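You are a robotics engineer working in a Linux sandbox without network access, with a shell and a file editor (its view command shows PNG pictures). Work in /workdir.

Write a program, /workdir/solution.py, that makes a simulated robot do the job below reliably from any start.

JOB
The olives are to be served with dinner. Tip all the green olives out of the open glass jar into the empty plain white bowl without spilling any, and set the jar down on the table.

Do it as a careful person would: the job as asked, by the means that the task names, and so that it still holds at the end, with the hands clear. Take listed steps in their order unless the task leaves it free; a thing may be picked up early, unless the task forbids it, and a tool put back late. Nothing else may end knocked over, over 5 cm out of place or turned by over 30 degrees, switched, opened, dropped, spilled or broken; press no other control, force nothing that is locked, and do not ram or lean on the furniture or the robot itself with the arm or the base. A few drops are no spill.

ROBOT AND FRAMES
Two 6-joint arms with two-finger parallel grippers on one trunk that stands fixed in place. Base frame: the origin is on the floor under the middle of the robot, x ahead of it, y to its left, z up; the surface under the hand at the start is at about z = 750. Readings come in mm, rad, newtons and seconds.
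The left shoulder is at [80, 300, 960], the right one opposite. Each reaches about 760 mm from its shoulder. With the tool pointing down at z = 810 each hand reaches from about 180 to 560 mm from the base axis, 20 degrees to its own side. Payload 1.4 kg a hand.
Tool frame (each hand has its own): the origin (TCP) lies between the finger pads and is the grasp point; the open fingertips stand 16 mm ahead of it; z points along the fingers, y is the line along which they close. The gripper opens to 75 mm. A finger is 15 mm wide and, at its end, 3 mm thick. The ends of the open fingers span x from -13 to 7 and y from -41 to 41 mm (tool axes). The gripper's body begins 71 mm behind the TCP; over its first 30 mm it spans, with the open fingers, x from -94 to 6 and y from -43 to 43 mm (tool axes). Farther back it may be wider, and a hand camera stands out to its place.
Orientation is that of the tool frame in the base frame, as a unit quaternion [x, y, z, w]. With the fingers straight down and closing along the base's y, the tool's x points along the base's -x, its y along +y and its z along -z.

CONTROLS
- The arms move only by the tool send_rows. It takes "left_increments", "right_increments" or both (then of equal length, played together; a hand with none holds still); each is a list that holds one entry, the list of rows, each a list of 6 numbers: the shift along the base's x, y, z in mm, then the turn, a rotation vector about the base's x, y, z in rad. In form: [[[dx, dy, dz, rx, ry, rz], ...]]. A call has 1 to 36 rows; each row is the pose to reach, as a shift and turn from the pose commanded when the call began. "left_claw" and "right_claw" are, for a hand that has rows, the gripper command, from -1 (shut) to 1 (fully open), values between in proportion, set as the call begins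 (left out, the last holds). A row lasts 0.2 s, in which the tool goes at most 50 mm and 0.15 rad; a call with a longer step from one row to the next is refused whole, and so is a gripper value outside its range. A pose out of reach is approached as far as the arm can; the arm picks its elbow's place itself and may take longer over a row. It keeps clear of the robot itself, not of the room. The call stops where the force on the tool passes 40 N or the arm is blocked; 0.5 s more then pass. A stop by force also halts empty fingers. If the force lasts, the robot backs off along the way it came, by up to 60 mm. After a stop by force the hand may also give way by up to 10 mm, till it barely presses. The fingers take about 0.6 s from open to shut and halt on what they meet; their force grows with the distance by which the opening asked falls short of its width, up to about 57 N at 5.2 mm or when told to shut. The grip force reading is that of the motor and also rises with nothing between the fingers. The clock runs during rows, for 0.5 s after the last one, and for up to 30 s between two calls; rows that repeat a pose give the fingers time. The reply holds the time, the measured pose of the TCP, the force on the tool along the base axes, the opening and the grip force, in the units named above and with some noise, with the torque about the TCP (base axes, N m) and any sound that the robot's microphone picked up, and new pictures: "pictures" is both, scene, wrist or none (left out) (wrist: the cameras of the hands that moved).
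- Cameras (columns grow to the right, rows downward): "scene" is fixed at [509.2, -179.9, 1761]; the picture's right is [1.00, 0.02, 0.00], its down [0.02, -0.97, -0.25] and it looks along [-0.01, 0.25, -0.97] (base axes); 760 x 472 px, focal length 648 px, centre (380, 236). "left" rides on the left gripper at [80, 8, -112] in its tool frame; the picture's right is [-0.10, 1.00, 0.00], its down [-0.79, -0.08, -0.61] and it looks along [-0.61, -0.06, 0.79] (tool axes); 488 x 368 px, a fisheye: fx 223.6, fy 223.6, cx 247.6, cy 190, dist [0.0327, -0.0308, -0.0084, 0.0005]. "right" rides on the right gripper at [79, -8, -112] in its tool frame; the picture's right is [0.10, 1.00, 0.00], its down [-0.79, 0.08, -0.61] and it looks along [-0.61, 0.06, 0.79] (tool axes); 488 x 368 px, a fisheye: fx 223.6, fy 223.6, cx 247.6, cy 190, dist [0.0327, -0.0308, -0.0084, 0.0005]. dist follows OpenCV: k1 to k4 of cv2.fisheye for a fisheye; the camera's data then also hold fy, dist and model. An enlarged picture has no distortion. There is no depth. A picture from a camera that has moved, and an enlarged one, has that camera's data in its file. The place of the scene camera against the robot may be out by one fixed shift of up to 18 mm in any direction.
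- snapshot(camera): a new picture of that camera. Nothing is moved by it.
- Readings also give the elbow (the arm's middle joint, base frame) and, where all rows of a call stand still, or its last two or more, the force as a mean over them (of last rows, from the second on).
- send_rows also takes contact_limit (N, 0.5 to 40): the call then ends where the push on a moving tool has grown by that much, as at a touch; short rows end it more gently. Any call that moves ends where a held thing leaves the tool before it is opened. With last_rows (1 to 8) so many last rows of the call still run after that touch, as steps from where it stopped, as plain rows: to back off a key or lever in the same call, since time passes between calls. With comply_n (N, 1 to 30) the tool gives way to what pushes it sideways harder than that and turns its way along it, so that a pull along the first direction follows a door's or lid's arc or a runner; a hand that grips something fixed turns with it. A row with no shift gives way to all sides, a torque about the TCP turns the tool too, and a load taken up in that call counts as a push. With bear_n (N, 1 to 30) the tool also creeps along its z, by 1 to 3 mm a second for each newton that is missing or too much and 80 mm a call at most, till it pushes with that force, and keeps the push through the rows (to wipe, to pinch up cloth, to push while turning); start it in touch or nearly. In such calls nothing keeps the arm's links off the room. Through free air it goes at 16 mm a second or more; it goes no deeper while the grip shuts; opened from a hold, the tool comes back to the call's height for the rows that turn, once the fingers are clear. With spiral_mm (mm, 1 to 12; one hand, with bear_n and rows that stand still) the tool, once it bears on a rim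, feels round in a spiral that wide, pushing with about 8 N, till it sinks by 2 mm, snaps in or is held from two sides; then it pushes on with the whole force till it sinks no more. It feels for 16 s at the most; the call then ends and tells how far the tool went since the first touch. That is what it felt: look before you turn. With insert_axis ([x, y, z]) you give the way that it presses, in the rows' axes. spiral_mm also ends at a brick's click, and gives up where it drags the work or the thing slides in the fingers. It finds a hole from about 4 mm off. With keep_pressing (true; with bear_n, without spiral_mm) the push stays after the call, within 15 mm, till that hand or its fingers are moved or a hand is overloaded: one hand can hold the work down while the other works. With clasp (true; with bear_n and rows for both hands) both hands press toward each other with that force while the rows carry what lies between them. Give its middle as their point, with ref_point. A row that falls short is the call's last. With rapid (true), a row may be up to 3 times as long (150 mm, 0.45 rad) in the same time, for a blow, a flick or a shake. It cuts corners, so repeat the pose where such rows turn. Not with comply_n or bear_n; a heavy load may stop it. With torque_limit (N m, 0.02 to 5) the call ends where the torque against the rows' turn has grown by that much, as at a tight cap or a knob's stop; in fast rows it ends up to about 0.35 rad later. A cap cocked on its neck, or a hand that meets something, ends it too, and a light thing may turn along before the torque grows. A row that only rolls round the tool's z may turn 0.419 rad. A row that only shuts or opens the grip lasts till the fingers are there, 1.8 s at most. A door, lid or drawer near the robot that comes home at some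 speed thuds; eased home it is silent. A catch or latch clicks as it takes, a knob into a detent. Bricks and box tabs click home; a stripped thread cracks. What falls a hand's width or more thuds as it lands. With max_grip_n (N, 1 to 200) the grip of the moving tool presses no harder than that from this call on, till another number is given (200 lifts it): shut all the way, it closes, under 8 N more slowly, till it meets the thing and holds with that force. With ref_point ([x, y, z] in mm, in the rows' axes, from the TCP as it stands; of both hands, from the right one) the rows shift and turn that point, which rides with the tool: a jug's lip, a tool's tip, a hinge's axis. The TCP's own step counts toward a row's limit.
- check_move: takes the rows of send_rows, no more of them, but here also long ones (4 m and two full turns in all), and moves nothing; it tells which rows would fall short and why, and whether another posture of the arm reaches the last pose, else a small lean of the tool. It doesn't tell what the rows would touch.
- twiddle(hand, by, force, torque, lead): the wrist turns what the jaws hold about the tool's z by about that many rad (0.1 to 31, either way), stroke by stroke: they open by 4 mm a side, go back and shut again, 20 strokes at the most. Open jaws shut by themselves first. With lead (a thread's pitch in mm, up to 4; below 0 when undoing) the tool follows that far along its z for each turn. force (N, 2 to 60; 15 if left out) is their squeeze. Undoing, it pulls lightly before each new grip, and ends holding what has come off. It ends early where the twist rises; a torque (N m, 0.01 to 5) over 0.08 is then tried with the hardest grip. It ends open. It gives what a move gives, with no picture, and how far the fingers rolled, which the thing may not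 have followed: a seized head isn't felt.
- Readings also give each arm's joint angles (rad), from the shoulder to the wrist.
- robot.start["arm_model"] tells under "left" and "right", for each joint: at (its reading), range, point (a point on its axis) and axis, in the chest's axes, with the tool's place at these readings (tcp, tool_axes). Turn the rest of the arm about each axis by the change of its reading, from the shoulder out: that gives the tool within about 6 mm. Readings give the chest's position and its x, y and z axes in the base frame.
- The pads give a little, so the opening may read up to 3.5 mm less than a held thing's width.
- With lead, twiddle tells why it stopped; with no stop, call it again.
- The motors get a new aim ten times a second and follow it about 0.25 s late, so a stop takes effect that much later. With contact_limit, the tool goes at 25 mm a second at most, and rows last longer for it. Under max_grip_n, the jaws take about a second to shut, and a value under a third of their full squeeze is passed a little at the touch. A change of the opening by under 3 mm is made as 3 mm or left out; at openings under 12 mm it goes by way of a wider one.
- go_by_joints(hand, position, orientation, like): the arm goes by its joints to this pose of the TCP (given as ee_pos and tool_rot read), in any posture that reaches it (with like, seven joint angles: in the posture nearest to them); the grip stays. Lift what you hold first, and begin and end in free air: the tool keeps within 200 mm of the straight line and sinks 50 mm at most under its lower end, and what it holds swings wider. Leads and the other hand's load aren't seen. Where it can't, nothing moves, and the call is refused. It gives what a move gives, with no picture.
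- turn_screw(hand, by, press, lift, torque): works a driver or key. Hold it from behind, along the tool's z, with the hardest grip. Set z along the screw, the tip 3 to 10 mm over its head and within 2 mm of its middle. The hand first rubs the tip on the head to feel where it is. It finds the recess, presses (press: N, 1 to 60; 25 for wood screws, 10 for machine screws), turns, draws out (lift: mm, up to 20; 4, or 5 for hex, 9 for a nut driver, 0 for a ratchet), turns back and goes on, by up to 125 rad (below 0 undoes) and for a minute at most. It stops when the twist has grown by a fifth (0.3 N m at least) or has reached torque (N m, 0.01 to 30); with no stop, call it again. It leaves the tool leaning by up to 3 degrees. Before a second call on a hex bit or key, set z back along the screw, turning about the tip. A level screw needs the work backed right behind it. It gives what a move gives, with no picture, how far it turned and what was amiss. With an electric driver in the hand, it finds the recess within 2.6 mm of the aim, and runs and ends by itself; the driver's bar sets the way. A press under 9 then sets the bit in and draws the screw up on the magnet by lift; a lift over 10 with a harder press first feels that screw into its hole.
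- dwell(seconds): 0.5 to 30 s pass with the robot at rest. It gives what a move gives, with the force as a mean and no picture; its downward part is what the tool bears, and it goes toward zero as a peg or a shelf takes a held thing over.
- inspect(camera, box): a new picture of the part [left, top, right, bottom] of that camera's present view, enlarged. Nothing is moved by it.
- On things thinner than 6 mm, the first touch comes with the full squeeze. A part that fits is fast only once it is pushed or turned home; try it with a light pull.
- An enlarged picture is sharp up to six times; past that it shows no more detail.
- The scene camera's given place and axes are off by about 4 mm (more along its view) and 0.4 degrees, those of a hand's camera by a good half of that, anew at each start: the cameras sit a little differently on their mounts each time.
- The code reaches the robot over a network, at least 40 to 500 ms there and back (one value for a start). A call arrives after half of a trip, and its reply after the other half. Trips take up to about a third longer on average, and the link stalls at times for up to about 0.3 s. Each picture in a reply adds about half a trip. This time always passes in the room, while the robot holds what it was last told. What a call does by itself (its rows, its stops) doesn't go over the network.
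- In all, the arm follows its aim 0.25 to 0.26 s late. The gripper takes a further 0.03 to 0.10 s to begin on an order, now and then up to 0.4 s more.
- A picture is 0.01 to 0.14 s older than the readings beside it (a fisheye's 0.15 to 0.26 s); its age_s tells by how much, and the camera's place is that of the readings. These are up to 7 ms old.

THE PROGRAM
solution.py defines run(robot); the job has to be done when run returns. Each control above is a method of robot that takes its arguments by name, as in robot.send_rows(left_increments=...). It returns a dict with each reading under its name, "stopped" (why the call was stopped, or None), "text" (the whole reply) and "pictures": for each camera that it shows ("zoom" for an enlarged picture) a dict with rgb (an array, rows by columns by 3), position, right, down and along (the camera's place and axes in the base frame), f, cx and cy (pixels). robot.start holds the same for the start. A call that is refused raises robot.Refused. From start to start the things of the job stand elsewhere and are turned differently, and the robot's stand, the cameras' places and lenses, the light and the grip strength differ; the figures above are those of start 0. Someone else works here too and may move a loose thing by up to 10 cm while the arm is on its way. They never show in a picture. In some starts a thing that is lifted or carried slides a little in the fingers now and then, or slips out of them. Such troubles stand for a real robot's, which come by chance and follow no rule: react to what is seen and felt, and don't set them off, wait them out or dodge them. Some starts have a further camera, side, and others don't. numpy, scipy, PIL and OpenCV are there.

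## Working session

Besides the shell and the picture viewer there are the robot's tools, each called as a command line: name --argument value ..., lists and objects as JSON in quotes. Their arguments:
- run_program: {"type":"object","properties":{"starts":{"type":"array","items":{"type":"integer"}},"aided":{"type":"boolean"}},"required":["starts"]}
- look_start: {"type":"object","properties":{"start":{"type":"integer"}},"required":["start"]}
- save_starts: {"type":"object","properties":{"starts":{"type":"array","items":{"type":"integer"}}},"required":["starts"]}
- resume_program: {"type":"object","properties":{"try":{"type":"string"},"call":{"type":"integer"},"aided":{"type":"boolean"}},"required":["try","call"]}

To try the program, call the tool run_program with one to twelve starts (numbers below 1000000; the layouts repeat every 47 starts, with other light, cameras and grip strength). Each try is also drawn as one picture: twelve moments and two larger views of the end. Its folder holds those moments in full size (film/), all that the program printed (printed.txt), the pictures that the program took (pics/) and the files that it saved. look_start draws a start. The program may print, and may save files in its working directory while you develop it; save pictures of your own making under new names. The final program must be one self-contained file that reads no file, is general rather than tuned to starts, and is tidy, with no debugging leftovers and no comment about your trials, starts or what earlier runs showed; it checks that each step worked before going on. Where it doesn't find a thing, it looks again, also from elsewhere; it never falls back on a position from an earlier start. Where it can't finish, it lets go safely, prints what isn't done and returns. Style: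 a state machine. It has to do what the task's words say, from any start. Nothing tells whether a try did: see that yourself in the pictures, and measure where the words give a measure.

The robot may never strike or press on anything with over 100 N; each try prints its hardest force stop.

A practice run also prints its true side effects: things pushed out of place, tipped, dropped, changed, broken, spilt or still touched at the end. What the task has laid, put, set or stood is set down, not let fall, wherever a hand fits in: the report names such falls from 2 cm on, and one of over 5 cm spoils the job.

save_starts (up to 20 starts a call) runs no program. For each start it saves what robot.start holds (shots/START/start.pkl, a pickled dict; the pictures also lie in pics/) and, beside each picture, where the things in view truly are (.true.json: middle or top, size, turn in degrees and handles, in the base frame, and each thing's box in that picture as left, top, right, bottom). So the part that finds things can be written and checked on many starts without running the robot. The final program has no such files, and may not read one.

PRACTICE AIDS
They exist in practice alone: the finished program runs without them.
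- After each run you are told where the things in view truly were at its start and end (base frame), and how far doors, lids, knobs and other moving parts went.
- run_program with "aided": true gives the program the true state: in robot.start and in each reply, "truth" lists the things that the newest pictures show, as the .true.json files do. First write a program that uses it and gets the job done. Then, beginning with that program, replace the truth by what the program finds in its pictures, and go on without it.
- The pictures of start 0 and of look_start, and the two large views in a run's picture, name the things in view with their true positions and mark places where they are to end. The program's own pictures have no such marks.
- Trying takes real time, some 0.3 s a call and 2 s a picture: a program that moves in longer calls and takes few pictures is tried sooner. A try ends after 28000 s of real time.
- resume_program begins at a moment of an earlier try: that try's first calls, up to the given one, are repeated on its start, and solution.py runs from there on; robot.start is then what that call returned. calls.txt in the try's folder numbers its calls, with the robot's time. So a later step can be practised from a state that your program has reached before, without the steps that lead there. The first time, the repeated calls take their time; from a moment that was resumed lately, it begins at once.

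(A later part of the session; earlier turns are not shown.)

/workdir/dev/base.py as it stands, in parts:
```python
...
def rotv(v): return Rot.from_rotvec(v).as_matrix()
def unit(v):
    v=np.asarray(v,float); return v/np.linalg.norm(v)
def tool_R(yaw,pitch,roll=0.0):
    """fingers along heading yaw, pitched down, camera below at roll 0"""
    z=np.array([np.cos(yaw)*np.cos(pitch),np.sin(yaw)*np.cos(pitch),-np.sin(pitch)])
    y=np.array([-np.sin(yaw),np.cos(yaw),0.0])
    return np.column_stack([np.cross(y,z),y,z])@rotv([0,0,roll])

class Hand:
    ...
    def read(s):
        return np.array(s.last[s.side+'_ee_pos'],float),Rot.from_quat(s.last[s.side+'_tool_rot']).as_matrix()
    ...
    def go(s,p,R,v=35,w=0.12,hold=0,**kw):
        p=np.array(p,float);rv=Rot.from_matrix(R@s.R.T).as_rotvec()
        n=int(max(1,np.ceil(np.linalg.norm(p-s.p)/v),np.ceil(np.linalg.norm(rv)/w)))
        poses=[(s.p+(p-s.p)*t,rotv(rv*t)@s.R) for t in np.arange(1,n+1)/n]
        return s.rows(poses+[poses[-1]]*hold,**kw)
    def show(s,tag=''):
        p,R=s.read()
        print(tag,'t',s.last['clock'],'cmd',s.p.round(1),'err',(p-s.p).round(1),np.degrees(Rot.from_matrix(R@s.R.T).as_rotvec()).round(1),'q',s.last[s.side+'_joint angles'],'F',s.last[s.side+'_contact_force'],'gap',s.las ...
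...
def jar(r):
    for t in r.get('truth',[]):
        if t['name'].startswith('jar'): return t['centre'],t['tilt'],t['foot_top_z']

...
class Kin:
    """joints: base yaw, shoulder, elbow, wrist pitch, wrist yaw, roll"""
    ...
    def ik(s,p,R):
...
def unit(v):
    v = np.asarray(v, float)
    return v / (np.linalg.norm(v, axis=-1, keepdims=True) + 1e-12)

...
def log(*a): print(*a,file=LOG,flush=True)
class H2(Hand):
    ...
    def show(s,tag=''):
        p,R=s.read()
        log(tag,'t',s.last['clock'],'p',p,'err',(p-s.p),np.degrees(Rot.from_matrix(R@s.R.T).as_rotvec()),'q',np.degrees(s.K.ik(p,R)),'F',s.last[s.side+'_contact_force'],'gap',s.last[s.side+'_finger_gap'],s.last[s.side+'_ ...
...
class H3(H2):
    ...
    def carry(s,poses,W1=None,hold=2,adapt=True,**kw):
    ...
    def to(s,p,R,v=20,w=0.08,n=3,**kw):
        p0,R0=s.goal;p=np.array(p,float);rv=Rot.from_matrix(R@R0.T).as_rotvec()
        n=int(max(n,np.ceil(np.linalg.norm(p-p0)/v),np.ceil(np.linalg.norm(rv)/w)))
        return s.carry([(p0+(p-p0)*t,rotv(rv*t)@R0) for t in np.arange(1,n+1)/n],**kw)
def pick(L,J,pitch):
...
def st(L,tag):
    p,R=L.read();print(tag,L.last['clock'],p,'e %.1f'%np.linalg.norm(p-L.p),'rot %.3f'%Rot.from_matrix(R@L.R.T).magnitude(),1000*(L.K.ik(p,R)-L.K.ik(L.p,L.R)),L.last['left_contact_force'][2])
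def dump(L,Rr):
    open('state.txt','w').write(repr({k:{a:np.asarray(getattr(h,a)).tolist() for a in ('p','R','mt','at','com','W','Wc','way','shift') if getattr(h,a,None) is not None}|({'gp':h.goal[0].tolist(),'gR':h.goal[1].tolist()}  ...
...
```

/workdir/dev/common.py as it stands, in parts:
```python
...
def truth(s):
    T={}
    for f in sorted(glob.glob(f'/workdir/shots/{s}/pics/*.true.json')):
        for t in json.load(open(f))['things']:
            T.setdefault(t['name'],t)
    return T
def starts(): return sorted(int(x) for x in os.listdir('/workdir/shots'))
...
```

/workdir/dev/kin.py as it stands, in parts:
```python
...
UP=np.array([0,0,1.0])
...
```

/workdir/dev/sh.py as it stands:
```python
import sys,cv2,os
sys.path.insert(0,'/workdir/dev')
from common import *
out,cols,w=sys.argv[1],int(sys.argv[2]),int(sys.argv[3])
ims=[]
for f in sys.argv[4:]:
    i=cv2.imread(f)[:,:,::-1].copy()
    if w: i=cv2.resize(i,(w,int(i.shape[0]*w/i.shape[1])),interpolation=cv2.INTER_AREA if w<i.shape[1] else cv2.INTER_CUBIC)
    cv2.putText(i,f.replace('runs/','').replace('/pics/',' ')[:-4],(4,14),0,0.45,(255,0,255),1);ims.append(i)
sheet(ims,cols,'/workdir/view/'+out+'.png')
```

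View /workdir/runs/018_start0/film.png

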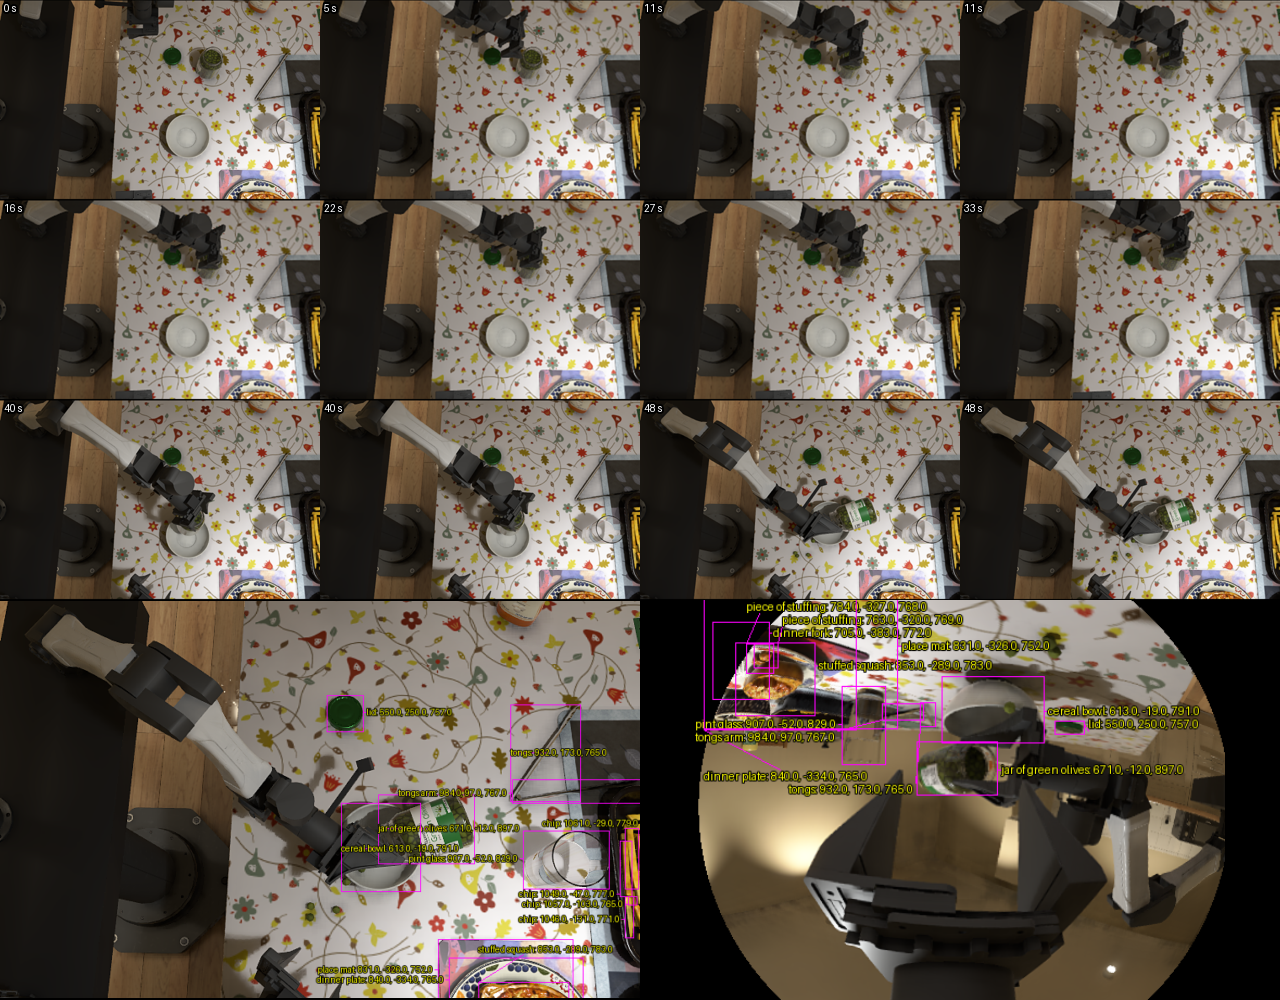

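```bash
cd /workdir && head -1 runs/018_start0/log.txt; grep -A30 "carry t 47" runs/018_start0/log.txt; ls runs/018_start0/pics runs/018_start0/film; tail -4 runs/018_start0/calls.txt
```

```text
{'name': 'jar of green olives', 'centre': [684.0, 201.0, 816.0], 'size': [84.0, 84.0, 133.0], 'yaw': -161.0, 'tilt': 0, 'foot_top_z': [750.0, 883.0]} {'name': 'cereal bowl', 'centre': [602.0, -66.0, 784.0], 'size': [150.0, 148.0, 68.0], 'yaw': -52.0, 'tilt': 0, 'foot_top_z': [750.0, 818.0]}
carry t 47.8 W 8.54 p [614.3 -47.1 901.2] err [ -0.3  -8.8 -48.8] q [-35.9  63.4  91.8 -66.9   0.6 107.4] dq [-0.6  0.3  1.   8.5 -0.6 -4.9] F None gap 62.4 ([672.0, -12.0, 897.0], 102, [833.0, 961.0]) None
clock: 47.8
left_ee_pos: [614.3, -47.1, 901.2]
left_tool_rot: [0.66, 0.223, 0.422, 0.58]
left_contact_force: [-0.1, -1.5, 0.2]
left_moment: [-0.33, 0.5, 0.09]
left_finger_gap: 62.4
left_gripper_force: 50.2
left_joint angles: [0.627, 1.107, 0.0, 1.602, -1.168, 1.583, -1.874]
left_elbow: [267.0, 150.0, 1077.9]
right_ee_pos: [499.6, -229.8, 902.6]
right_tool_rot: [-0.368, 0.764, 0.228, 0.478]
right_contact_force: [-0.9, -0.6, -0.4]
right_moment: [0.01, 0.01, 0.01]
right_finger_gap: 74.9
right_gripper_force: 0.1
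right_joint angles: [-0.086, 0.305, 0.0, 2.133, -0.147, 0.728, -0.583]
right_elbow: [158.9, -308.9, 1211.9]
left joints allow a turn about the tool's z of: [0.0, -3.84]
chest position: [0.2, 0.0, 960.2]
chest axes: [[1.0, 0.0, -0.0001], [0.0, 1.0, 0.0], [0.0001, 0.0, 1.0]]
stops so far: 1
stopped in row 35 (left hand): the arm was blocked; the commanded pose is now the measured one
runs/018_start0/film:
00_0s.png
01_5s.png
02_11s.png
03_11s.png
04_16s.png
05_22s.png
06_27s.png
07_33s.png
08_40s.png
09_40s.png
10_48s.png
11_48s.png

runs/018_start0/pics:
000_left.json
000_left.png
000_right.json
000_right.png
000_scene.json
000_scene.png
005_zoom.json
005_zoom.png
009_zoom.json
009_zoom.png
014_zoom.json
014_zoom.png
018_zoom.json
018_zoom.png
027_scene.json
027_scene.png
028_left.json
028_left.png
028_scene.json
028_scene.png
029_zoom.json
029_zoom.png
20 35.8 s send_rows
21 39.6 s send_rows
22 47.8 s send_rows
23 48.0 s inspect
```

```bash
cd /workdir && python3 dev/sh.py a 2 760 runs/018_start0/pics/028_left.png runs/018_start0/pics/029_zoom.png runs/018_start0/film/09_40s.png runs/018_start0/film/11_48s.png
```

```text
(no output)
```

View /workdir/view/a.png

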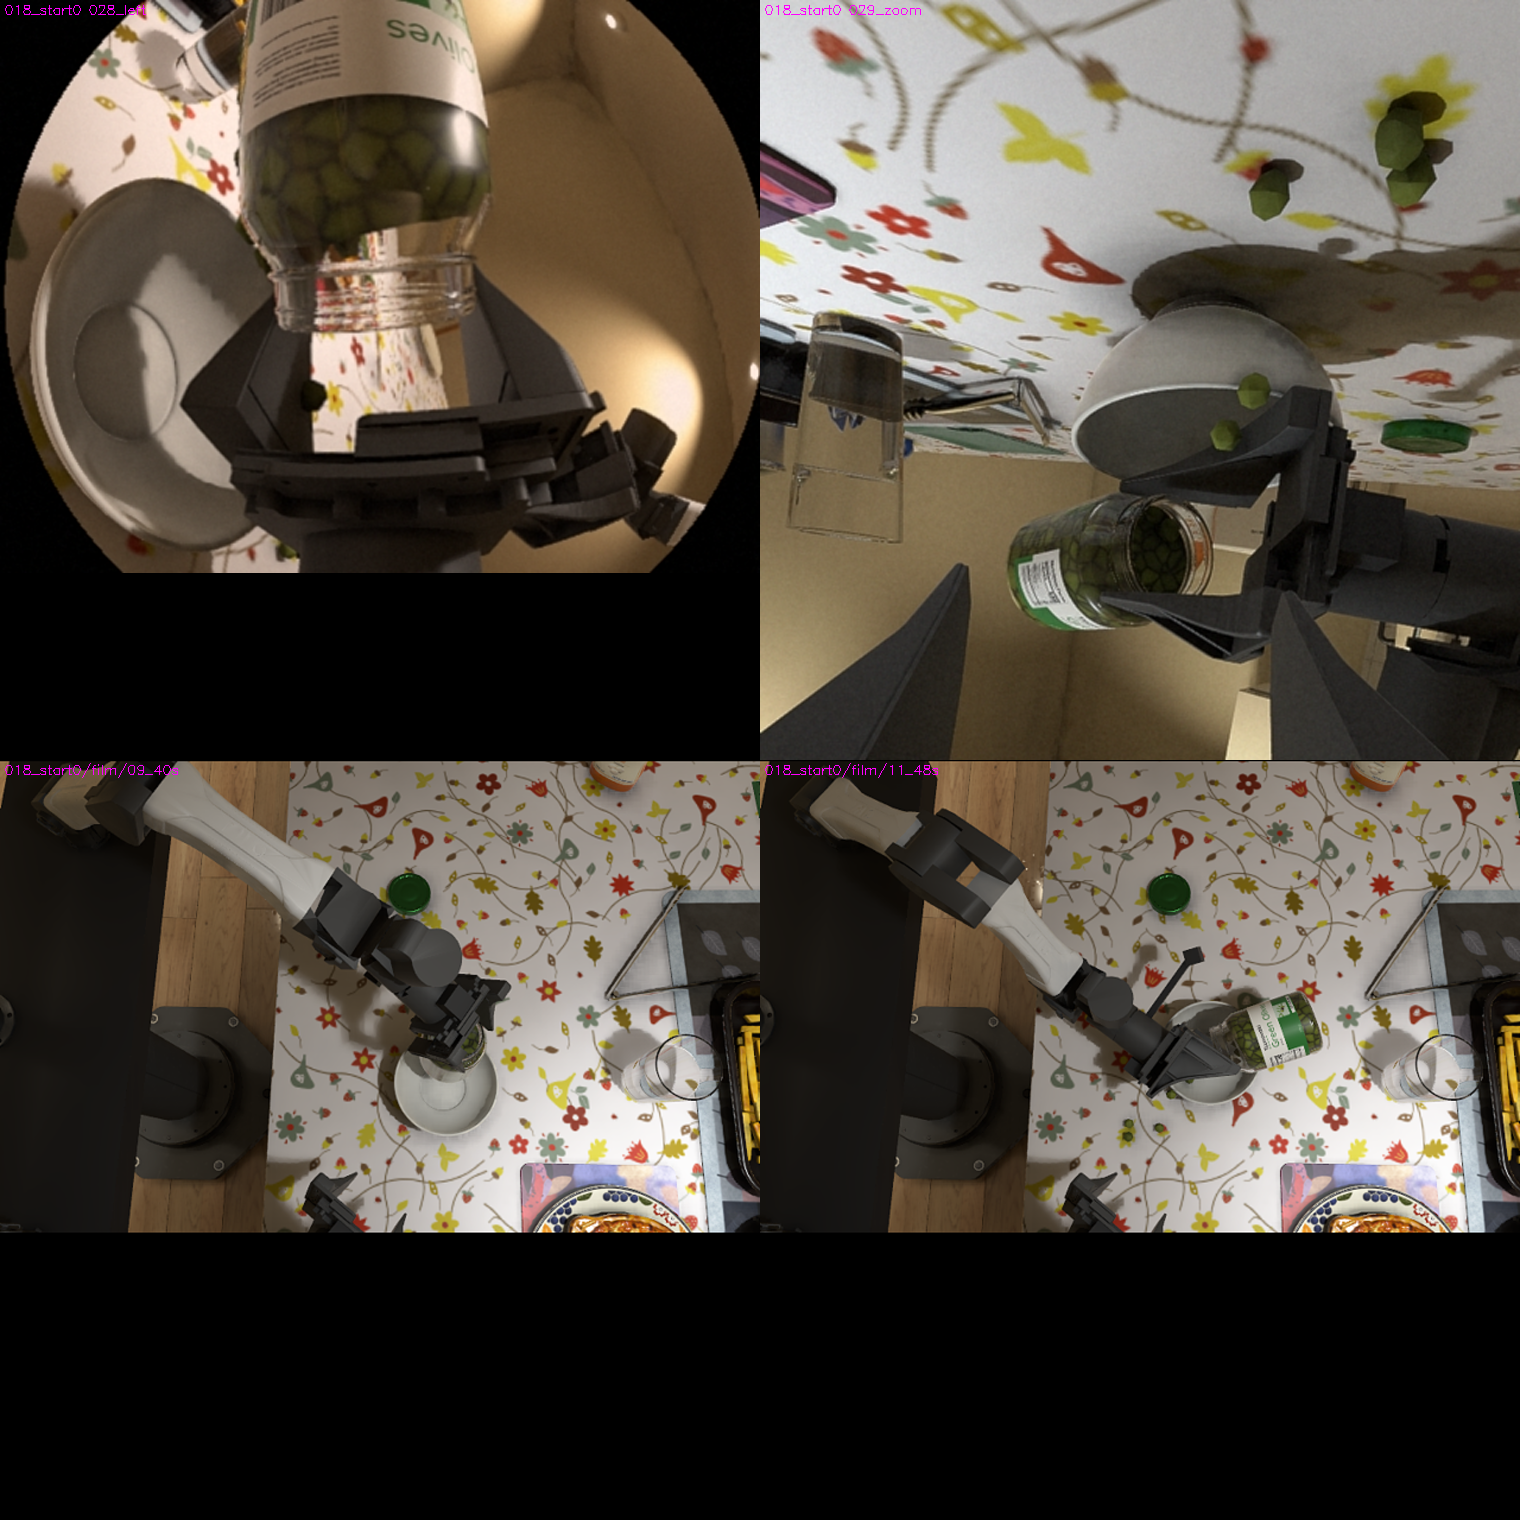

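```bash
cd /workdir && cat runs/018_start0/state.txt; cat > dev/p1.py <<'E'
import sys; sys.path.insert(0,'/workdir/dev')
from kin import *
np.set_printoptions(suppress=True,precision=1,linewidth=170)
# grid over wrist (b,w,theta); position determined by lip over the bowl at radius r
def frames(b,w,th):
    M=Rot.from_euler('YZX',np.stack([b,w,th],-1)).as_matrix()
    return M@np.array([[0,0,1],[0,1,0],[-1,0,0.]])
G=np.array([(x,y*s,z) for s in(1,-1) for x,y,z in((7,35,16),(-7,35,16),(-35,38,-15),(-65,45,-45),(7,55,-71),(-94,55,-71),(-94,45,-101),(6,45,-101),(-76,0,-130),(-44,32,-130),(-44,35,-166),(-100,25,-166),(95,20,-112))],float)
b,w,th=[np.radians(v).ravel() for v in np.meshgrid(np.arange(-60,130,4),np.arange(-84,85,4),np.arange(-104,105,4))]
R=frames(b,w,th)
def explore(rev,phi,r,tilt,W):
    at=np.array([(1 if rev else -1)*np.cos(phi),0,-np.sin(phi)])
    a=R@at;k=np.abs(np.degrees(np.arccos(a[:,2]))-tilt)<2
    Rk,a,bk,wk,tk=R[k],a[k],b[k],w[k],th[k]
    dn=-UP+a*a[:,2:];dn/=np.linalg.norm(dn,axis=1,keepdims=True)
    lip=12*a+30*dn
    P=np.einsum('nij,kj->nki',Rk,G)-lip[:,None]
    rr=np.hypot(P[...,0],P[...,1])
    need=np.where(rr<95,830,770)-P[...,2]
    best=None
    for extra in (0,20,40,60):
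        z=np.maximum(need.max(1),840)+extra
        Wv=-lip-166.3*Rk[:,:,2]-44*Rk[:,:,0]
        rad=np.sqrt(r*r-Wv[:,1]**2)
        x4=rad+Wv[:,0]-20-74*np.cos(bk);z4=z+Wv[:,2]-960+74*np.sin(bk)
        f=np.hypot(245,60);d=np.hypot(x4,z4);c=(d*d-264**2-f*f)/(2*264*f)
        bend=np.arccos(np.clip(c,-1,1));q2=np.arctan2(x4,z4)-np.arctan2(f*np.sin(bend),264+f*np.cos(bend));q3=bend+np.arctan2(60,245);q4=bk-q2-q3+np.pi/2
        com=-62*a+166.3*Rk[:,:,2]+44*Rk[:,:,0]
        l4=com[:,0]+74*np.cos(bk);l2=l4+x4;l3=l2-264*np.sin(q2)
        tq=np.cross(com,-UP);a5=np.stack([np.sin(bk),0*bk,np.cos(bk)],1);a6=Rk[:,:,2]
        sag=W*(np.outer((l2+l3)/80e3+l4/12.5e3,[0,1,0])+a5*(tq*a5).sum(1,keepdims=True)/1e4+a6*(tq*a6).sum(1,keepdims=True)/1e4)
        sag=np.linalg.norm(sag,axis=1)
        ok=(d<505)&(np.abs(q4)<1.40)&(q3<2.9)&(sag<0.185)&(z4+960>810)
        if ok.any():
            i=np.argmin(np.where(ok,z+sag*50,1e9))
            if best is None or z[i]<best[0]:best=(z[i],*np.degrees([bk[i],wk[i],tk[i]]),sag[i]*1000)
    return best
for rev in (0,1):
  for phi in (10,25):
    print('rev',rev,'phi',phi)
    for r in (420,520,600,650,700,750,790):
        print(r,*[('%4d b%4d w%4d t%4d s%3d |'%x if x else ' '*27+'|') for x in [explore(rev,np.radians(phi),r,t,W) for t,W in((100,6.3),(120,5.5),(140,4),(160,3))]])
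E
python3 dev/p1.py
```

```text
{'L': {'p': [629.1453836060189, -47.31505955594105, 1012.5146789908883], 'R': [[-0.26324211769306266, 0.5603153174271338, 0.7853345354236002], [0.1884847301453427, 0.8282293958888451, -0.5277400631822787], [-0.9461379888655297, 0.009100156159561605, -0.32363574151098096]], 'mt': [-5.716447308631438, -2.0718282378039543, -16.138221512683753], 'at': [-0.8504393390115077, -0.026817268350721166, -0.5253891555579305], 'com': [58.06650311723164, -0.060533111499867065, 23.265965154161034], 'W': 5.4576546811122695, 'Wc': 6.674410694068266, 'way': [-0.0, 0.5, 0.49999999999967626, 0.4999946716841656, 0.05388027606511888, 0.0008107362058930379], 'shift': [2.8315547168900723, -2.2866999424529535, -3.1485231888419505], 'gp': [614.6452008100176, -38.33957888111013, 950.0], 'gR': [[-0.39732022458678967, 0.5596304106972744, 0.7272897926941524], [0.26830111106783217, 0.8287423021801168, -0.49112188953147556], [-0.8775825618903729, 2.7733878163973846e-17, -0.47942553860420295]]}, 'R': {'p': [500.0, -230.0, 900.0], 'R': [[-0.27037891185771434, -0.7833269096274833, 0.5597268947228592], [-0.3407202076298176, 0.6216099682706643, 0.7053444459689446], [-0.9004471023526769, 5.620474168634792e-17, -0.4349655341112301]]}}rev 0 phi 10
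420  840 b 100 w -20 t -28 s 76 |  840 b 108 w -36 t -52 s 91 |  840 b 119 w -56 t -56 s 68 |  863 b 124 w -76 t -56 s 48 |
520  840 b  36 w -56 t -72 s 87 |  840 b  59 w -52 t -80 s105 |  840 b 100 w -59 t -76 s 82 |  864 b  92 w -80 t -88 s 62 |
600  840 b  36 w -56 t -72 s 90 |  840 b  59 w -52 t -80 s108 |  845 b  68 w -59 t-104 s 92 |                            |
650  840 b  32 w -52 t -76 s 96 |  840 b  48 w -44 t -96 s117 |  912 b -36 w -84 t 104 s128 |                            |
700  840 b  24 w -36 t -88 s134 |                            |                            |                            |
750                            |                            |                            |                            |
790                            |                            |                            |                            |
rev 0 phi 25
420  840 b  44 w -52 t -76 s104 |  840 b 116 w -52 t -52 s101 |  851 b 112 w -72 t -68 s 79 |                            |
520  840 b  44 w -52 t -76 s108 |  840 b  92 w -56 t -68 s117 |  854 b  92 w -76 t -88 s 90 |                            |
600  840 b  44 w -52 t -76 s113 |  840 b  59 w -52 t-104 s129 |                            |                            |
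650  840 b  40 w -44 t -88 s130 |  855 b  40 w -56 t-104 s109 |  917 b -40 w -80 t 104 s126 |                            |
700  840 b  32 w -32 t -96 s158 |  957 b -36 w  -8 t 104 s182 |  987 b -36 w -56 t 104 s144 |                            |
750                            |                            |                            |                            |
790                            |                            |                            |                            |
rev 1 phi 10
420  840 b 100 w -20 t 104 s 53 |  840 b 104 w -40 t 104 s 69 |  840 b  16 w -84 t  56 s 50 |  840 b  16 w -80 t  32 s 44 |
520  840 b  88 w -20 t 104 s 76 |  840 b  88 w -40 t 104 s 86 |  840 b  16 w -84 t  56 s 58 |  840 b  28 w -84 t  44 s 50 |
600  840 b  68 w -24 t 100 s121 |  840 b  28 w -76 t  84 s 98 |  840 b  16 w -84 t  56 s 64 |  840 b  28 w -84 t  44 s 55 |
650  840 b  28 w -68 t 104 s125 |  840 b  40 w -80 t  96 s103 |  840 b  12 w -80 t  52 s 72 |  840 b  12 w -76 t  28 s 61 |
700  840 b  28 w -68 t 104 s130 |  840 b  24 w -64 t  80 s122 |  840 b  16 w -59 t  52 s 97 |  840 b  12 w -59 t  20 s 77 |
750  840 b  16 w -40 t  88 s180 |  840 b  12 w -32 t  64 s170 |  840 b   4 w -32 t  40 s126 |  840 b  12 w -36 t   4 s 96 |
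790                            |                            |                            |                            |
rev 1 phi 25
420  840 b 100 w -32 t 104 s 73 |  840 b  28 w -80 t  80 s 84 |  840 b   8 w -84 t  40 s 52 |                            |
520  840 b  88 w -36 t 104 s 97 |  840 b  28 w -80 t  80 s 93 |  840 b   0 w -84 t  32 s 59 |  890 b  -8 w -64 t  -4 s 66 |
600  840 b  28 w -68 t 100 s129 |  840 b  28 w -80 t  80 s101 |  840 b   0 w -84 t  32 s 66 |  848 b -32 w -84 t -32 s 58 |
650  840 b  28 w -68 t 100 s135 |  840 b  28 w -80 t  80 s106 |  840 b   0 w -84 t  32 s 71 |  849 b  -8 w -64 t  -8 s 74 |
700  840 b  28 w -68 t 100 s141 |  840 b  12 w -64 t  64 s131 |  840 b   0 w -64 t  32 s 98 |  848 b  -4 w -40 t  -4 s 93 |
750  913 b   0 w -48 t  80 s181 |  840 b   8 w -36 t  56 s176 |  840 b   0 w -36 t  32 s130 |  848 b  -4 w -40 t  -4 s 97 |
790                            |                            |                            |  890 b  -4 w   0 t   0 s111 |
```

```bash
cd /workdir && cat > dev/lay.py <<'E'
import sys; sys.path.insert(0,'/workdir/dev')
from common import *
def layouts():
    out={}
    for s in starts():
        T=truth(s)
        if 'jar of green olives' in T and 'cereal bowl' in T: out[s]=(np.array(T['jar of green olives']['centre'][:2]),np.array(T['cereal bowl']['centre'][:2]),T)
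    return out
if __name__=='__main__':
  for s,(J,B,T) in layouts().items():
    n=np.linalg.norm
    print(s,J,B,'JL %d JR %d BL %d BR %d JB %d'%(n(J-[60,300]),n(J-[60,-300]),n(B-[60,300]),n(B-[60,-300]),n(J-B)),'lid',T.get('lid',{}).get('centre'))
E
python3 dev/lay.py
```

```text
0 [684. 201.] [602. -66.] JL 631 JR 800 BL 654 BR 590 JB 279 lid [550.0, 250.0, 757.0]
1 [676. 103.] [ 673. -111.] JL 646 JR 736 BL 738 BR 641 JB 214 lid [500.0, 200.0, 757.0]
2 [485.  98.] [448. -74.] JL 470 JR 582 BL 538 BR 449 JB 175 lid [500.0, 300.0, 757.0]
3 [534. 143.] [ 499. -116.] JL 499 JR 648 BL 604 BR 476 JB 261 lid [550.0, 250.0, 757.0]
4 [656.  54.] [ 591. -183.] JL 644 JR 693 BL 717 BR 543 JB 245 lid [600.0, 250.0, 757.0]
5 [725. 100.] [ 564. -156.] JL 694 JR 776 BL 679 BR 524 JB 302 lid [550.0, 250.0, 757.0]
6 [598.  49.] [ 634. -247.] JL 593 JR 641 BL 792 BR 576 JB 298 lid [600.0, 200.0, 757.0]
7 [647.  96.] [ 562. -171.] JL 621 JR 708 BL 688 BR 518 JB 280 lid [550.0, 300.0, 757.0]
8 [592. 191.] [517. -49.] JL 543 JR 723 BL 575 BR 521 JB 251 lid [550.0, 300.0, 757.0]
9 [636. 129.] [ 519. -104.] JL 600 JR 718 BL 611 BR 499 JB 260 lid [550.0, 300.0, 757.0]
10 [702. 164.] [507. -67.] JL 656 JR 792 BL 578 BR 504 JB 302 lid [550.0, 300.0, 757.0]
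11 [428. 185.] [529. -78.] JL 385 JR 608 BL 602 BR 518 JB 281 lid [500.0, 300.0, 757.0]
12 [682. 105.] [538. -99.] JL 651 JR 742 BL 622 BR 518 JB 249 lid [600.0, 250.0, 757.0]
13 [583.  87.] [ 495. -140.] JL 564 JR 650 BL 618 BR 463 JB 243 lid [550.0, 200.0, 757.0]
14 [524.  81.] [ 500. -169.] JL 513 JR 600 BL 643 BR 459 JB 251 lid [550.0, 250.0, 757.0]
15 [628.  61.] [ 511. -141.] JL 616 JR 673 BL 630 BR 478 JB 233 lid [550.0, 200.0, 757.0]
16 [489. 103.] [ 559. -152.] JL 472 JR 588 BL 673 BR 520 JB 264 lid [500.0, 250.0, 757.0]
17 [712. 118.] [ 607. -143.] JL 676 JR 774 BL 703 BR 569 JB 281 lid [550.0, 300.0, 757.0]
18 [596. 125.] [419. -86.] JL 563 JR 684 BL 527 BR 417 JB 275 lid [500.0, 250.0, 757.0]
19 [708. 153.] [ 660. -115.] JL 664 JR 790 BL 729 BR 627 JB 272 lid [550.0, 200.0, 757.0]
20 [684. 143.] [ 589. -110.] JL 643 JR 765 BL 669 BR 562 JB 270 lid [550.0, 300.0, 757.0]
21 [701. 189.] [634. -25.] JL 650 JR 806 BL 659 BR 636 JB 224 lid [550.0, 300.0, 757.0]
22 [715. 105.] [ 514. -111.] JL 683 JR 770 BL 612 BR 491 JB 295 lid [550.0, 250.0, 757.0]
23 [542.  20.] [ 526. -160.] JL 557 JR 578 BL 654 BR 486 JB 180 lid [500.0, 250.0, 757.0]
24 [762. 128.] [ 607. -170.] JL 722 JR 822 BL 721 BR 562 JB 335 lid [600.0, 250.0, 757.0]
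25 [556. 157.] [595. -48.] JL 516 JR 674 BL 638 BR 591 JB 208 lid [600.0, 300.0, 757.0]
26 [595.  22.] [ 567. -279.] JL 602 JR 624 BL 769 BR 507 JB 302 lid [550.0, 200.0, 757.0]
27 [685. 198.] [591.   0.] JL 633 JR 799 BL 609 BR 609 JB 219 lid [550.0, 250.0, 757.0]
28 [615. 122.] [617. -50.] JL 582 JR 697 BL 657 BR 610 JB 172 lid [550.0, 250.0, 757.0]
29 [613. 119.] [508. -95.] JL 581 JR 693 BL 597 BR 492 JB 238 lid [550.0, 250.0, 757.0]
30 [477.  59.] [ 601. -188.] JL 481 JR 550 BL 728 BR 552 JB 276 lid [550.0, 250.0, 757.0]
31 [717. 176.] [535. -16.] JL 668 JR 811 BL 570 BR 553 JB 264 lid [550.0, 300.0, 757.0]
32 [688.   0.] [ 539. -152.] JL 695 JR 695 BL 658 BR 501 JB 212 lid [550.0, 200.0, 757.0]
33 [669. 153.] [452. -10.] JL 626 JR 759 BL 499 BR 487 JB 271 lid [500.0, 250.0, 757.0]
34 [742.  97.] [ 486. -181.] JL 711 JR 789 BL 642 BR 442 JB 377 lid [550.0, 250.0, 757.0]
35 [599.  56.] [ 550. -203.] JL 591 JR 645 BL 702 BR 499 JB 263 lid [600.0, 250.0, 757.0]
36 [422. 146.] [406. -77.] JL 393 JR 574 BL 511 BR 411 JB 223 lid [500.0, 250.0, 757.0]
37 [591.  96.] [ 529. -229.] JL 568 JR 662 BL 706 BR 474 JB 330 lid [550.0, 200.0, 757.0]
38 [744.  75.] [487. -99.] JL 720 JR 780 BL 584 BR 471 JB 310 lid [550.0, 250.0, 757.0]
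39 [665.  37.] [ 519. -197.] JL 659 JR 692 BL 676 BR 470 JB 275 lid [600.0, 200.0, 757.0]
40 [707. 114.] [ 608. -100.] JL 673 JR 768 BL 678 BR 583 JB 235 lid [600.0, 250.0, 757.0]
41 [741. 183.] [ 641. -187.] JL 690 JR 834 BL 758 BR 591 JB 383 lid [600.0, 250.0, 757.0]
42 [740.  84.] [ 491. -132.] JL 713 JR 780 BL 610 BR 462 JB 329 lid [550.0, 200.0, 757.0]
43 [538. -50.] [ 561. -237.] JL 592 JR 539 BL 734 BR 504 JB 188 lid [550.0, 200.0, 757.0]
44 [713.  55.] [ 545. -151.] JL 697 JR 743 BL 662 BR 507 JB 265 lid [600.0, 200.0, 757.0]
45 [564. 126.] [769. -18.] JL 533 JR 659 BL 777 BR 763 JB 250 lid [600.0, 300.0, 757.0]
46 [574.  82.] [ 606. -169.] JL 558 JR 640 BL 719 BR 561 JB 253 lid [550.0, 250.0, 757.0]
47 [684. 201.] [602. -66.] JL 631 JR 800 BL 654 BR 590 JB 279 lid [550.0, 250.0, 757.0]
48 [676. 103.] [ 673. -111.] JL 646 JR 736 BL 738 BR 641 JB 214 lid [500.0, 200.0, 757.0]
49 [485.  98.] [448. -74.] JL 470 JR 582 BL 538 BR 449 JB 175 lid [500.0, 300.0, 757.0]
50 [534. 143.] [ 499. -116.] JL 499 JR 648 BL 604 BR 476 JB 261 lid [550.0, 250.0, 757.0]
51 [656.  54.] [ 591. -183.] JL 644 JR 693 BL 717 BR 543 JB 245 lid [600.0, 250.0, 757.0]
52 [725. 100.] [ 564. -156.] JL 694 JR 776 BL 679 BR 524 JB 302 lid [550.0, 250.0, 757.0]
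53 [598.  49.] [ 634. -247.] JL 593 JR 641 BL 792 BR 576 JB 298 lid [600.0, 200.0, 757.0]
54 [647.  96.] [ 562. -171.] JL 621 JR 708 BL 688 BR 518 JB 280 lid [550.0, 300.0, 757.0]
55 [592. 191.] [517. -49.] JL 543 JR 723 BL 575 BR 521 JB 251 lid [550.0, 300.0, 757.0]
56 [636. 129.] [ 519. -104.] JL 600 JR 718 BL 611 BR 499 JB 260 lid [550.0, 300.0, 757.0]
57 [702. 164.] [507. -67.] JL 656 JR 792 BL 578 BR 504 JB 302 lid [550.0, 300.0, 757.0]
58 [428. 185.] [529. -78.] JL 385 JR 608 BL 602 BR 518 JB 281 lid [500.0, 300.0, 757.0]
59 [682. 105.] [538. -99.] JL 651 JR 742 BL 622 BR 518 JB 249 lid [600.0, 250.0, 757.0]
```

```bash
cd /workdir && cat >> dev/base.py <<'E'
G=np.array([(x,y*s,z) for s in(1,-1) for x,y,z in((7,35,16),(-7,35,16),(-35,38,-15),(-65,45,-45),(7,55,-71),(-94,55,-71),(-94,45,-101),(6,45,-101),(-76,0,-130),(-44,32,-130),(-44,35,-166),(-100,25,-166),(95,20,-112))],float)
def pour_pose(L,B,bwt,back=15,zmin=860):
    R=Rot.from_euler('YZX',np.radians(bwt)).as_matrix()@np.array([[0,0,1],[0,1,0],[-1,0,0.]])
    a=R@L.at;dn=unit(-UP+a*a[2]);s=np.hypot(*a[:2]);k=min(1,np.arccos(a[2])/1.2)
    lip=R@L.mt+30*dn*k;aim=lip+back*k*unit(a*[1,1,0])
    u=unit(np.cross(a,[.3,.5,.1]));v=np.cross(a,u)
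    ring=np.array([np.cos(t)*u+np.sin(t)*v for t in np.arange(12)*np.pi/6])
    P=np.vstack([G@R.T]+[R@L.mt+(h-133)*a+42*ring for h in(0,30,60,96)])-aim
    rr=np.hypot(P[:,0],P[:,1]);z=max(zmin,(np.interp(rr,[90,120],[855,800])-P[:,2]).max())
    Wv=-aim-166.3*R[:,2]-44*R[:,0];d=B[:2]-L.K.base[:2];r=np.hypot(*d)
    Y=rotv([0,0,np.arctan2(d[1],d[0])+np.arcsin(Wv[1]/r)])
    return np.array([B[0],B[1],z])-Y@aim,Y@R
E
cp dev/base.py solution.py; cat >> solution.py <<'E'
def run(robot):
    T={t['name']:t for t in robot.start['truth']}
    J=np.array(T['jar of green olives']['centre']);B=np.array(T['cereal bowl']['centre'])
    L=H3(robot,'left');Rr=H2(robot,'right')
    if not pick(L,J,0.26):return
    st(L,'up')
    Rr.go(Rr.p+[0,0,60],Rr.R)
    Rr.go([480,-230,920],tool_R(1.2,0.6,0.));Rr.show()
    cur=np.array([15,0,0.])
    r=L.to(*pour_pose(L,B,cur),pictures='scene');st(L,'over');dump(L,Rr)
    for nxt in ((35,-40,10),(50,-55,-20),(55,-55,-35),(60,-55,-45),(62,-55,-52),(65,-55,-58),(70,-56,-64),(75,-57,-70),(85,-60,-74),(92,-64,-78),(95,-70,-82),(95,-76,-86),(95,-82,-90)):
        nxt=np.array(nxt,float);n=int(np.abs(nxt-cur).max()/2)+2
        poses=[pour_pose(L,B,cur+(nxt-cur)*k/n) for k in range(1,n+1)];cur=nxt
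        r=L.carry(poses,hold=10,pictures='wrist');st(L,'%s tilt %d W %.1f'%(nxt,jar(r)[1],L.W))
        x=robot.inspect(camera='right',box=[140,20,350,230])
        if r['stopped']:break
    log(r['text'])
E
python3 - <<'E'
exec(open('/workdir/solution.py').read())
class L: K=Kin('left');at=np.array([-np.cos(.26),0,-np.sin(.26)]);mt=np.array([-10,0,-8.])
for x in ((15,0,0),(35,-40,10),(50,-55,-20),(55,-55,-35),(60,-55,-45),(62,-55,-52),(65,-55,-58),(70,-56,-64),(75,-57,-70),(85,-60,-74),(92,-64,-78),(95,-70,-82),(95,-76,-86),(95,-82,-90)):
    p,R=pour_pose(L,np.array([448,-74.]),x);print(x,p,np.degrees(np.arccos((R@L.at)[2])).round(),np.degrees(L.K.ik(p,R)),100*R@L.at,100*R[:,2])
print(np.degrees(Kin('right').ik(np.array([480,-230,920]),tool_R(1.2,0.6,0.))))
E
```

```text
(15, 0, 0) [451.7 -77.5 976.3] 0.0 [-43.9  19.1 115.3 -29.4  -0.    0. ] [  0.1  -0.1 100. ] [ 69.5 -67.  -25.9]
(35, -40, 10) [436.3 -72.4 982.2] 17.0 [-33.7  25.   93.4   6.7 -40.   10. ] [ 26.7 -13.4  95.4] [ 16.5 -88.3 -43.9]
(50, -55, -20) [412.3 -76.7 924.4] 61.0 [-30.6  40.2  84.6  15.2 -55.  -20. ] [87.1 -5.  48.9] [-10.  -89.3 -43.9]
(55, -55, -35) [416.1 -80.1 906.3] 78.0 [-30.   45.8  80.2  19.  -55.  -35. ] [97.8  4.5 20.3] [-12.5 -87.4 -47. ]
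(60, -55, -45) [422.5 -81.8 893.9] 91.0 [-29.5  50.7  74.8  24.5 -55.  -45. ] [99.1 13.2 -1.5] [-15.3 -85.4 -49.7]
(62, -55, -52) [426.6 -82.8 893.6] 98.0 [-29.1  52.3  72.6  27.1 -55.  -52. ] [ 96.9  20.1 -14.1] [-16.3 -84.7 -50.6]
(65, -55, -58) [430.5 -83.2 892.5] 105.0 [-28.8  54.3  69.4  31.3 -55.  -58. ] [ 92.8  26.7 -25.8] [-18.2 -83.5 -52. ]
(70, -56, -64) [435.1 -83.  896.3] 113.0 [-28.2  57.4  63.2  39.3 -56.  -64. ] [ 85.5  33.4 -39.7] [-22.4 -82.1 -52.5]
(75, -57, -70) [439.2 -82.3 898.5] 121.0 [-27.7  60.6  57.4  47.  -57.  -70. ] [ 75.5  40.5 -51.5] [-26.5 -80.8 -52.6]
(85, -60, -74) [443.5 -80.3 899.4] 131.0 [-27.   68.7  43.1  63.2 -60.  -74. ] [ 60.   46.5 -65. ] [-35.4 -79.2 -49.8]
(92, -64, -78) [446.1 -78.  899.7] 138.0 [-26.2  75.   33.6  73.4 -64.  -78. ] [ 44.2  50.2 -74.3] [-41.1 -79.9 -43.8]
(95, -70, -82) [447.6 -75.3 902.7] 145.0 [-25.6  75.6  35.9  73.5 -70.  -82. ] [ 30.3  48.6 -82. ] [-43.3 -83.5 -34.1]
(95, -76, -86) [448.3 -72.9 908.1] 151.0 [-25.2  73.7  42.8  68.6 -76.  -86. ] [ 19.8  44.  -87.6] [-43.2 -86.9 -24.1]
(95, -82, -90) [447.7 -70.6 928.5] 157.0 [-25.1  70.8  47.9  66.3 -82.  -90. ] [  9.3  38.6 -91.8] [-43.2 -89.1 -13.9]
[ -5.2  21.4 102.5  34.1  52.5 -63.1]
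```

run_program --starts '[2]' --aided true

```text
start 2: the program ran to its end; ended at 112 s after 49 calls; force stops 0; side effects: pickle jar tipped; spilled 2 ml, and the words allow no drop; pickle jar is still touched; something was spilt; picture: runs/019_start2/film.png
truly, at the start (base frame, mm): jar of green olives middle [485.0, 98.0, 816.0], turned 50.0 degrees; cereal bowl middle [448.0, -74.0, 784.0], turned -156.0 degrees; lid middle [500.0, 300.0, 757.0], turned -90.0 degrees; dinner fork middle [655.0, -333.0, 772.0], turned 19.0 degrees; piece of stuffing middle [713.0, -270.0, 769.0], turned -51.0 degrees; piece of stuffing middle [734.0, -277.0, 768.0], turned -90.0 degrees; place mat middle [781.0, -276.0, 752.0], turned -90.0 degrees; dinner plate middle [790.0, -284.0, 765.0], turned -90.0 degrees; stuffed squash middle [803.0, -239.0, 783.0]
truly, at the end (base frame, mm): jar of green olives middle [427.0, -113.0, 971.0], turned 158.0 degrees; cereal bowl middle [448.0, -74.0, 784.0], turned -156.0 degrees; dinner fork middle [655.0, -333.0, 772.0], turned 19.0 degrees; piece of stuffing middle [713.0, -270.0, 769.0], turned -51.0 degrees; piece of stuffing middle [734.0, -277.0, 768.0], turned -90.0 degrees; place mat middle [781.0, -276.0, 752.0], turned -90.0 degrees; dinner plate middle [790.0, -284.0, 765.0], turned -90.0 degrees; stuffed squash middle [803.0, -239.0, 783.0]; lid middle [500.0, 300.0, 757.0], turned -90.0 degrees; pint glass middle [857.0, -2.0, 829.0], turned -90.0 degrees
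up 39.5 [490.8  93.5 966. ] e 53.3 rot 0.169 [  2.4  28.1  29.  111.3  -0.5   0.8] -1.2
over 47.6 [452.5 -77.1 979.8] e 55.2 rot 0.169 [ -2.1  25.5  30.6 113.1   4.5  -2.1] -5.5
[ 35. -40.  10.] tilt 15 W 5.9 55.0 [435.8 -72.6 982.6] e 34.9 rot 0.111 [-1.3 21.9 25.4 65.6 33.9 10.5] -5.8
[ 50. -55. -20.] tilt 57 W 5.4 61.8 [413.8 -78.7 924.8] e 24.9 rot 0.078 [-0.6 20.9 11.1  5.1 73.  52. ] -4.1
[ 55. -55. -35.] tilt 72 W 5.6 67.0 [416.4 -81.5 903.1] e 27.4 rot 0.089 [-0.9 22.  11.3  3.1 81.5 59.4] -5.4
[ 60. -55. -45.] tilt 83 W 5.4 71.7 [422.7 -83.6 895.4] e 27.8 rot 0.097 [-0.5 19.2 11.1  0.1 91.4 55.3] -4.0
[ 62. -55. -52.] tilt 89 W 5.3 76.1 [426.4 -85.1 893.9] e 28.3 rot 0.100 [-2.1 20.7  8.1  2.2 94.6 55.5] -5.0
[ 65. -55. -58.] tilt 96 W 5.3 80.4 [429.9 -85.1 892.4] e 29.4 rot 0.102 [-1.4 20.9  9.5  3.6 97.9 50.2] -4.3
[ 70. -56. -64.] tilt 102 W 5.5 84.8 [435.7 -84.6 895. ] e 32.2 rot 0.114 [ -0.5  22.4   8.5  -0.3 111.7  43. ] -4.8
[ 75. -57. -70.] tilt 107 W 5.9 89.2 [439.9 -84.3 895.9] e 35.9 rot 0.122 [ -0.9  30.3   1.8   2.  120.7  36.5] -5.3
[ 85. -60. -74.] tilt 100 W 6.1 93.9 [443.1 -82.6 898.2] e 38.4 rot 0.126 [ -1.2  37.   -5.4   3.3 124.8  24.8] -4.7
[ 92. -64. -78.] tilt 101 W 6.7 98.2 [444.2 -80.2 895.7] e 43.0 rot 0.127 [ -1.5  27.1  32.7 -26.8 124.2   6.8] -5.2
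[ 95. -70. -82.] tilt 108 W 6.3 102.6 [446. -78. 905.] e 40.7 rot 0.129 [ -1.3  32.8  11.8  -4.6 124.6   7.8] -4.4
[ 95. -76. -86.] tilt 114 W 6.1 106.9 [446.5 -75.7 909.7] e 38.7 rot 0.127 [ -1.4  30.4   9.6  -0.  123.3   8.3] -5.2
[ 95. -82. -90.] tilt 119 W 6.0 111.3 [444.7 -73.1 934.2] e 37.1 rot 0.132 [ -1.   65.  -65.3 101.5 126.3  65.4] -3.4
```

```bash
cd /workdir && ls runs/019_start2/pics/*.png | xargs -n1 basename | tr '\n' ' '; python3 dev/sh.py a 4 400 $(ls runs/019_start2/pics/*zoom.png | tail -12);  python3 dev/sh.py b 4 400 $(ls runs/019_start2/pics/*left.png | tail -12); grep -E "^carry|^jar q|^shut" runs/019_start2/log.txt | cut -c1-30,100-260
```

```text
000_left.png 000_right.png 000_scene.png 000_side.png 005_zoom.png 009_zoom.png 015_zoom.png 020_zoom.png 029_scene.png 030_left.png 032_zoom.png 033_left.png 035_zoom.png 036_left.png 038_zoom.png 039_left.png 040_zoom.png 042_left.png 043_zoom.png 044_left.png 046_zoom.png 047_left.png 048_zoom.png 049_left.png 051_zoom.png 052_left.png 053_zoom.png 055_left.png 056_zoom.png 057_left.png 059_zoom.png 060_left.png 061_zoom.png 062_left.png 064_zoom.png jar q 0.38 [487.4  97.4 888.1]2 -14.1] cam h 111.8 read 108.6 ([485.0, 98.0, 816.0], 0, [750.0, 883.0])
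jar q 0.34 [487.5  91.8 890.3]14.8] cam h 102.0 read 103.4 ([485.0, 98.0, 816.0], 0, [750.0, 883.0])
jar q 0.51 [483.8  97.1 889.1]17.2] cam h 77.5 read 74.2 ([485.0, 98.0, 816.0], 0, [750.0, 883.0])
shut t 28.2 p [490.6  92.6 875.9  -2.2] F [-0.7, 0.5, 0.4] gap 67.3 54.9 ([485.0, 98.0, 817.0], 0, [750.0, 883.0])
jar q 0.50 [482.   96.6 886.9]12.4] cam h 69.2 read 68.3 ([485.0, 98.0, 817.0], 0, [750.0, 883.0])
carry t 32.5 W 6.39 p [489.5  .3] dq [-0.  -0.   0.1  0.8  0.2 -0.1] F None gap 65.6 ([486.0, 97.0, 825.0], 4, [755.0, 894.0]) None
carry t 34.8 W 6.50 p [489.6  .2] dq [-0.1 -0.3  0.1  0.7  0.3 -0.1] F None gap 65.6 ([486.0, 97.0, 832.0], 4, [762.0, 902.0]) None
carry t 37.1 W 6.42 p [490.9   dq [-0.  -0.2 -0.1  0.4  0.2 -0. ] F None gap 65.6 ([488.0, 96.0, 853.0], 5, [782.0, 924.0]) None
carry t 39.5 W 6.36 p [490.8   dq [ 0.1 -0.1  0.   0.1 -0.1 -0.1] F None gap 65.6 ([488.0, 96.0, 903.0], 6, [832.0, 974.0]) None
carry t 47.6 W 6.13 p [452.5 -.1] dq [-0.1 -0.5  0.   0.6  0.3 -0.1] F None gap 62.9 ([448.0, -69.0, 911.0], 3, [842.0, 980.0]) None
carry t 55.0 W 5.88 p [435.8 -.9] dq [-0.1 -0.5  0.1  0.7  0.2 -0.1] F [-4.39, 2.29, -6.21] gap 62.6 ([418.0, -55.0, 920.0], 15, [841.0, 999.0]) None
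carry t 61.8 W 5.45 p [413.8 -.7] dq [-0.  -0.2 -0.2  0.   0.2  0.3] F [2.46, -0.85, -4.35] gap 62.6 ([362.0, -68.0, 890.0], 57, [814.0, 966.0]) None
carry t 67.0 W 5.64 p [416.4 -.3] dq [-0.  -0.  -0.   0.2  0.4  0.7] F [-1.34, 0.52, -4.5] gap 62.6 ([358.0, -80.0, 883.0], 72, [815.0, 952.0]) None
carry t 71.7 W 5.38 p [422.7 - dq [-0.  -0.3 -0.   0.2  0.3  0.4] F [-1.41, 0.78, -4.34] gap 62.6 ([363.0, -88.0, 889.0], 83, [828.0, 950.0]) None
carry t 76.1 W 5.33 p [426.4 -.3] dq [-0.1 -0.1 -0.2  0.3  0.5  0.7] F [1.68, -0.46, -4.38] gap 62.6 ([368.0, -94.0, 895.0], 89, [839.0, 950.0]) None
carry t 80.4 W 5.34 p [429.9 -.4] dq [-0.1 -0.1 -0.1  0.4  0.5  0.6] F [2.15, -0.63, -4.61] gap 62.6 ([374.0, -98.0, 900.0], 96, [837.0, 964.0]) None
carry t 84.8 W 5.55 p [435.7 -.5] dq [-0.  -0.1 -0.2  0.2  1.   0.5] F [1.32, -0.49, -4.33] gap 62.6 ([383.0, -103.0, 911.0], 102, [839.0, 982.0]) None
carry t 89.2 W 5.93 p [439.9 -.5] dq [-0.   0.2 -0.6  0.4  1.   0.5] F [3.71, -1.25, -4.38] gap 62.6 ([393.0, -109.0, 917.0], 107, [841.0, 993.0]) None
carry t 93.9 W 6.10 p [443.1 -.6] dq [-0.1  0.5 -1.   0.7  0.6  0.4] F [3.31, -0.96, -4.86] gap 62.9 ([403.0, -119.0, 916.0], 100, [847.0, 984.0]) None
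carry t 98.2 W 6.68 p [444.2 -.1] dq [-0.1 -0.2  1.1 -1.   0.3 -0.1] F [5.83, -1.77, -5.63] gap 62.6 ([411.0, -121.0, 916.0], 101, [850.0, 982.0]) None
carry t 102.6 W 6.35 p [446. -] dq [-0.1 -0.1 -0.2  0.2 -0.2  0.3] F [-4.76, 0.99, -5.07] gap 62.6 ([419.0, -120.0, 932.0], 108, [862.0, 1003.0]) None
carry t 106.9 W 6.12 p [446.5 5.5] dq [-0.1 -0.1 -0.3  0.2  0.3  0.5] F [-2.09, 0.08, -4.97] gap 62.6 ([425.0, -116.0, 942.0], 114, [869.0, 1015.0]) None
carry t 111.3 W 5.99 p [444.7 6. ] dq [-0.1  1.9 -4.6  5.8  1.   4. ] F [-0.86, 0.41, -4.14] gap 62.6 ([427.0, -113.0, 971.0], 119, [897.0, 1045.0]) None
```

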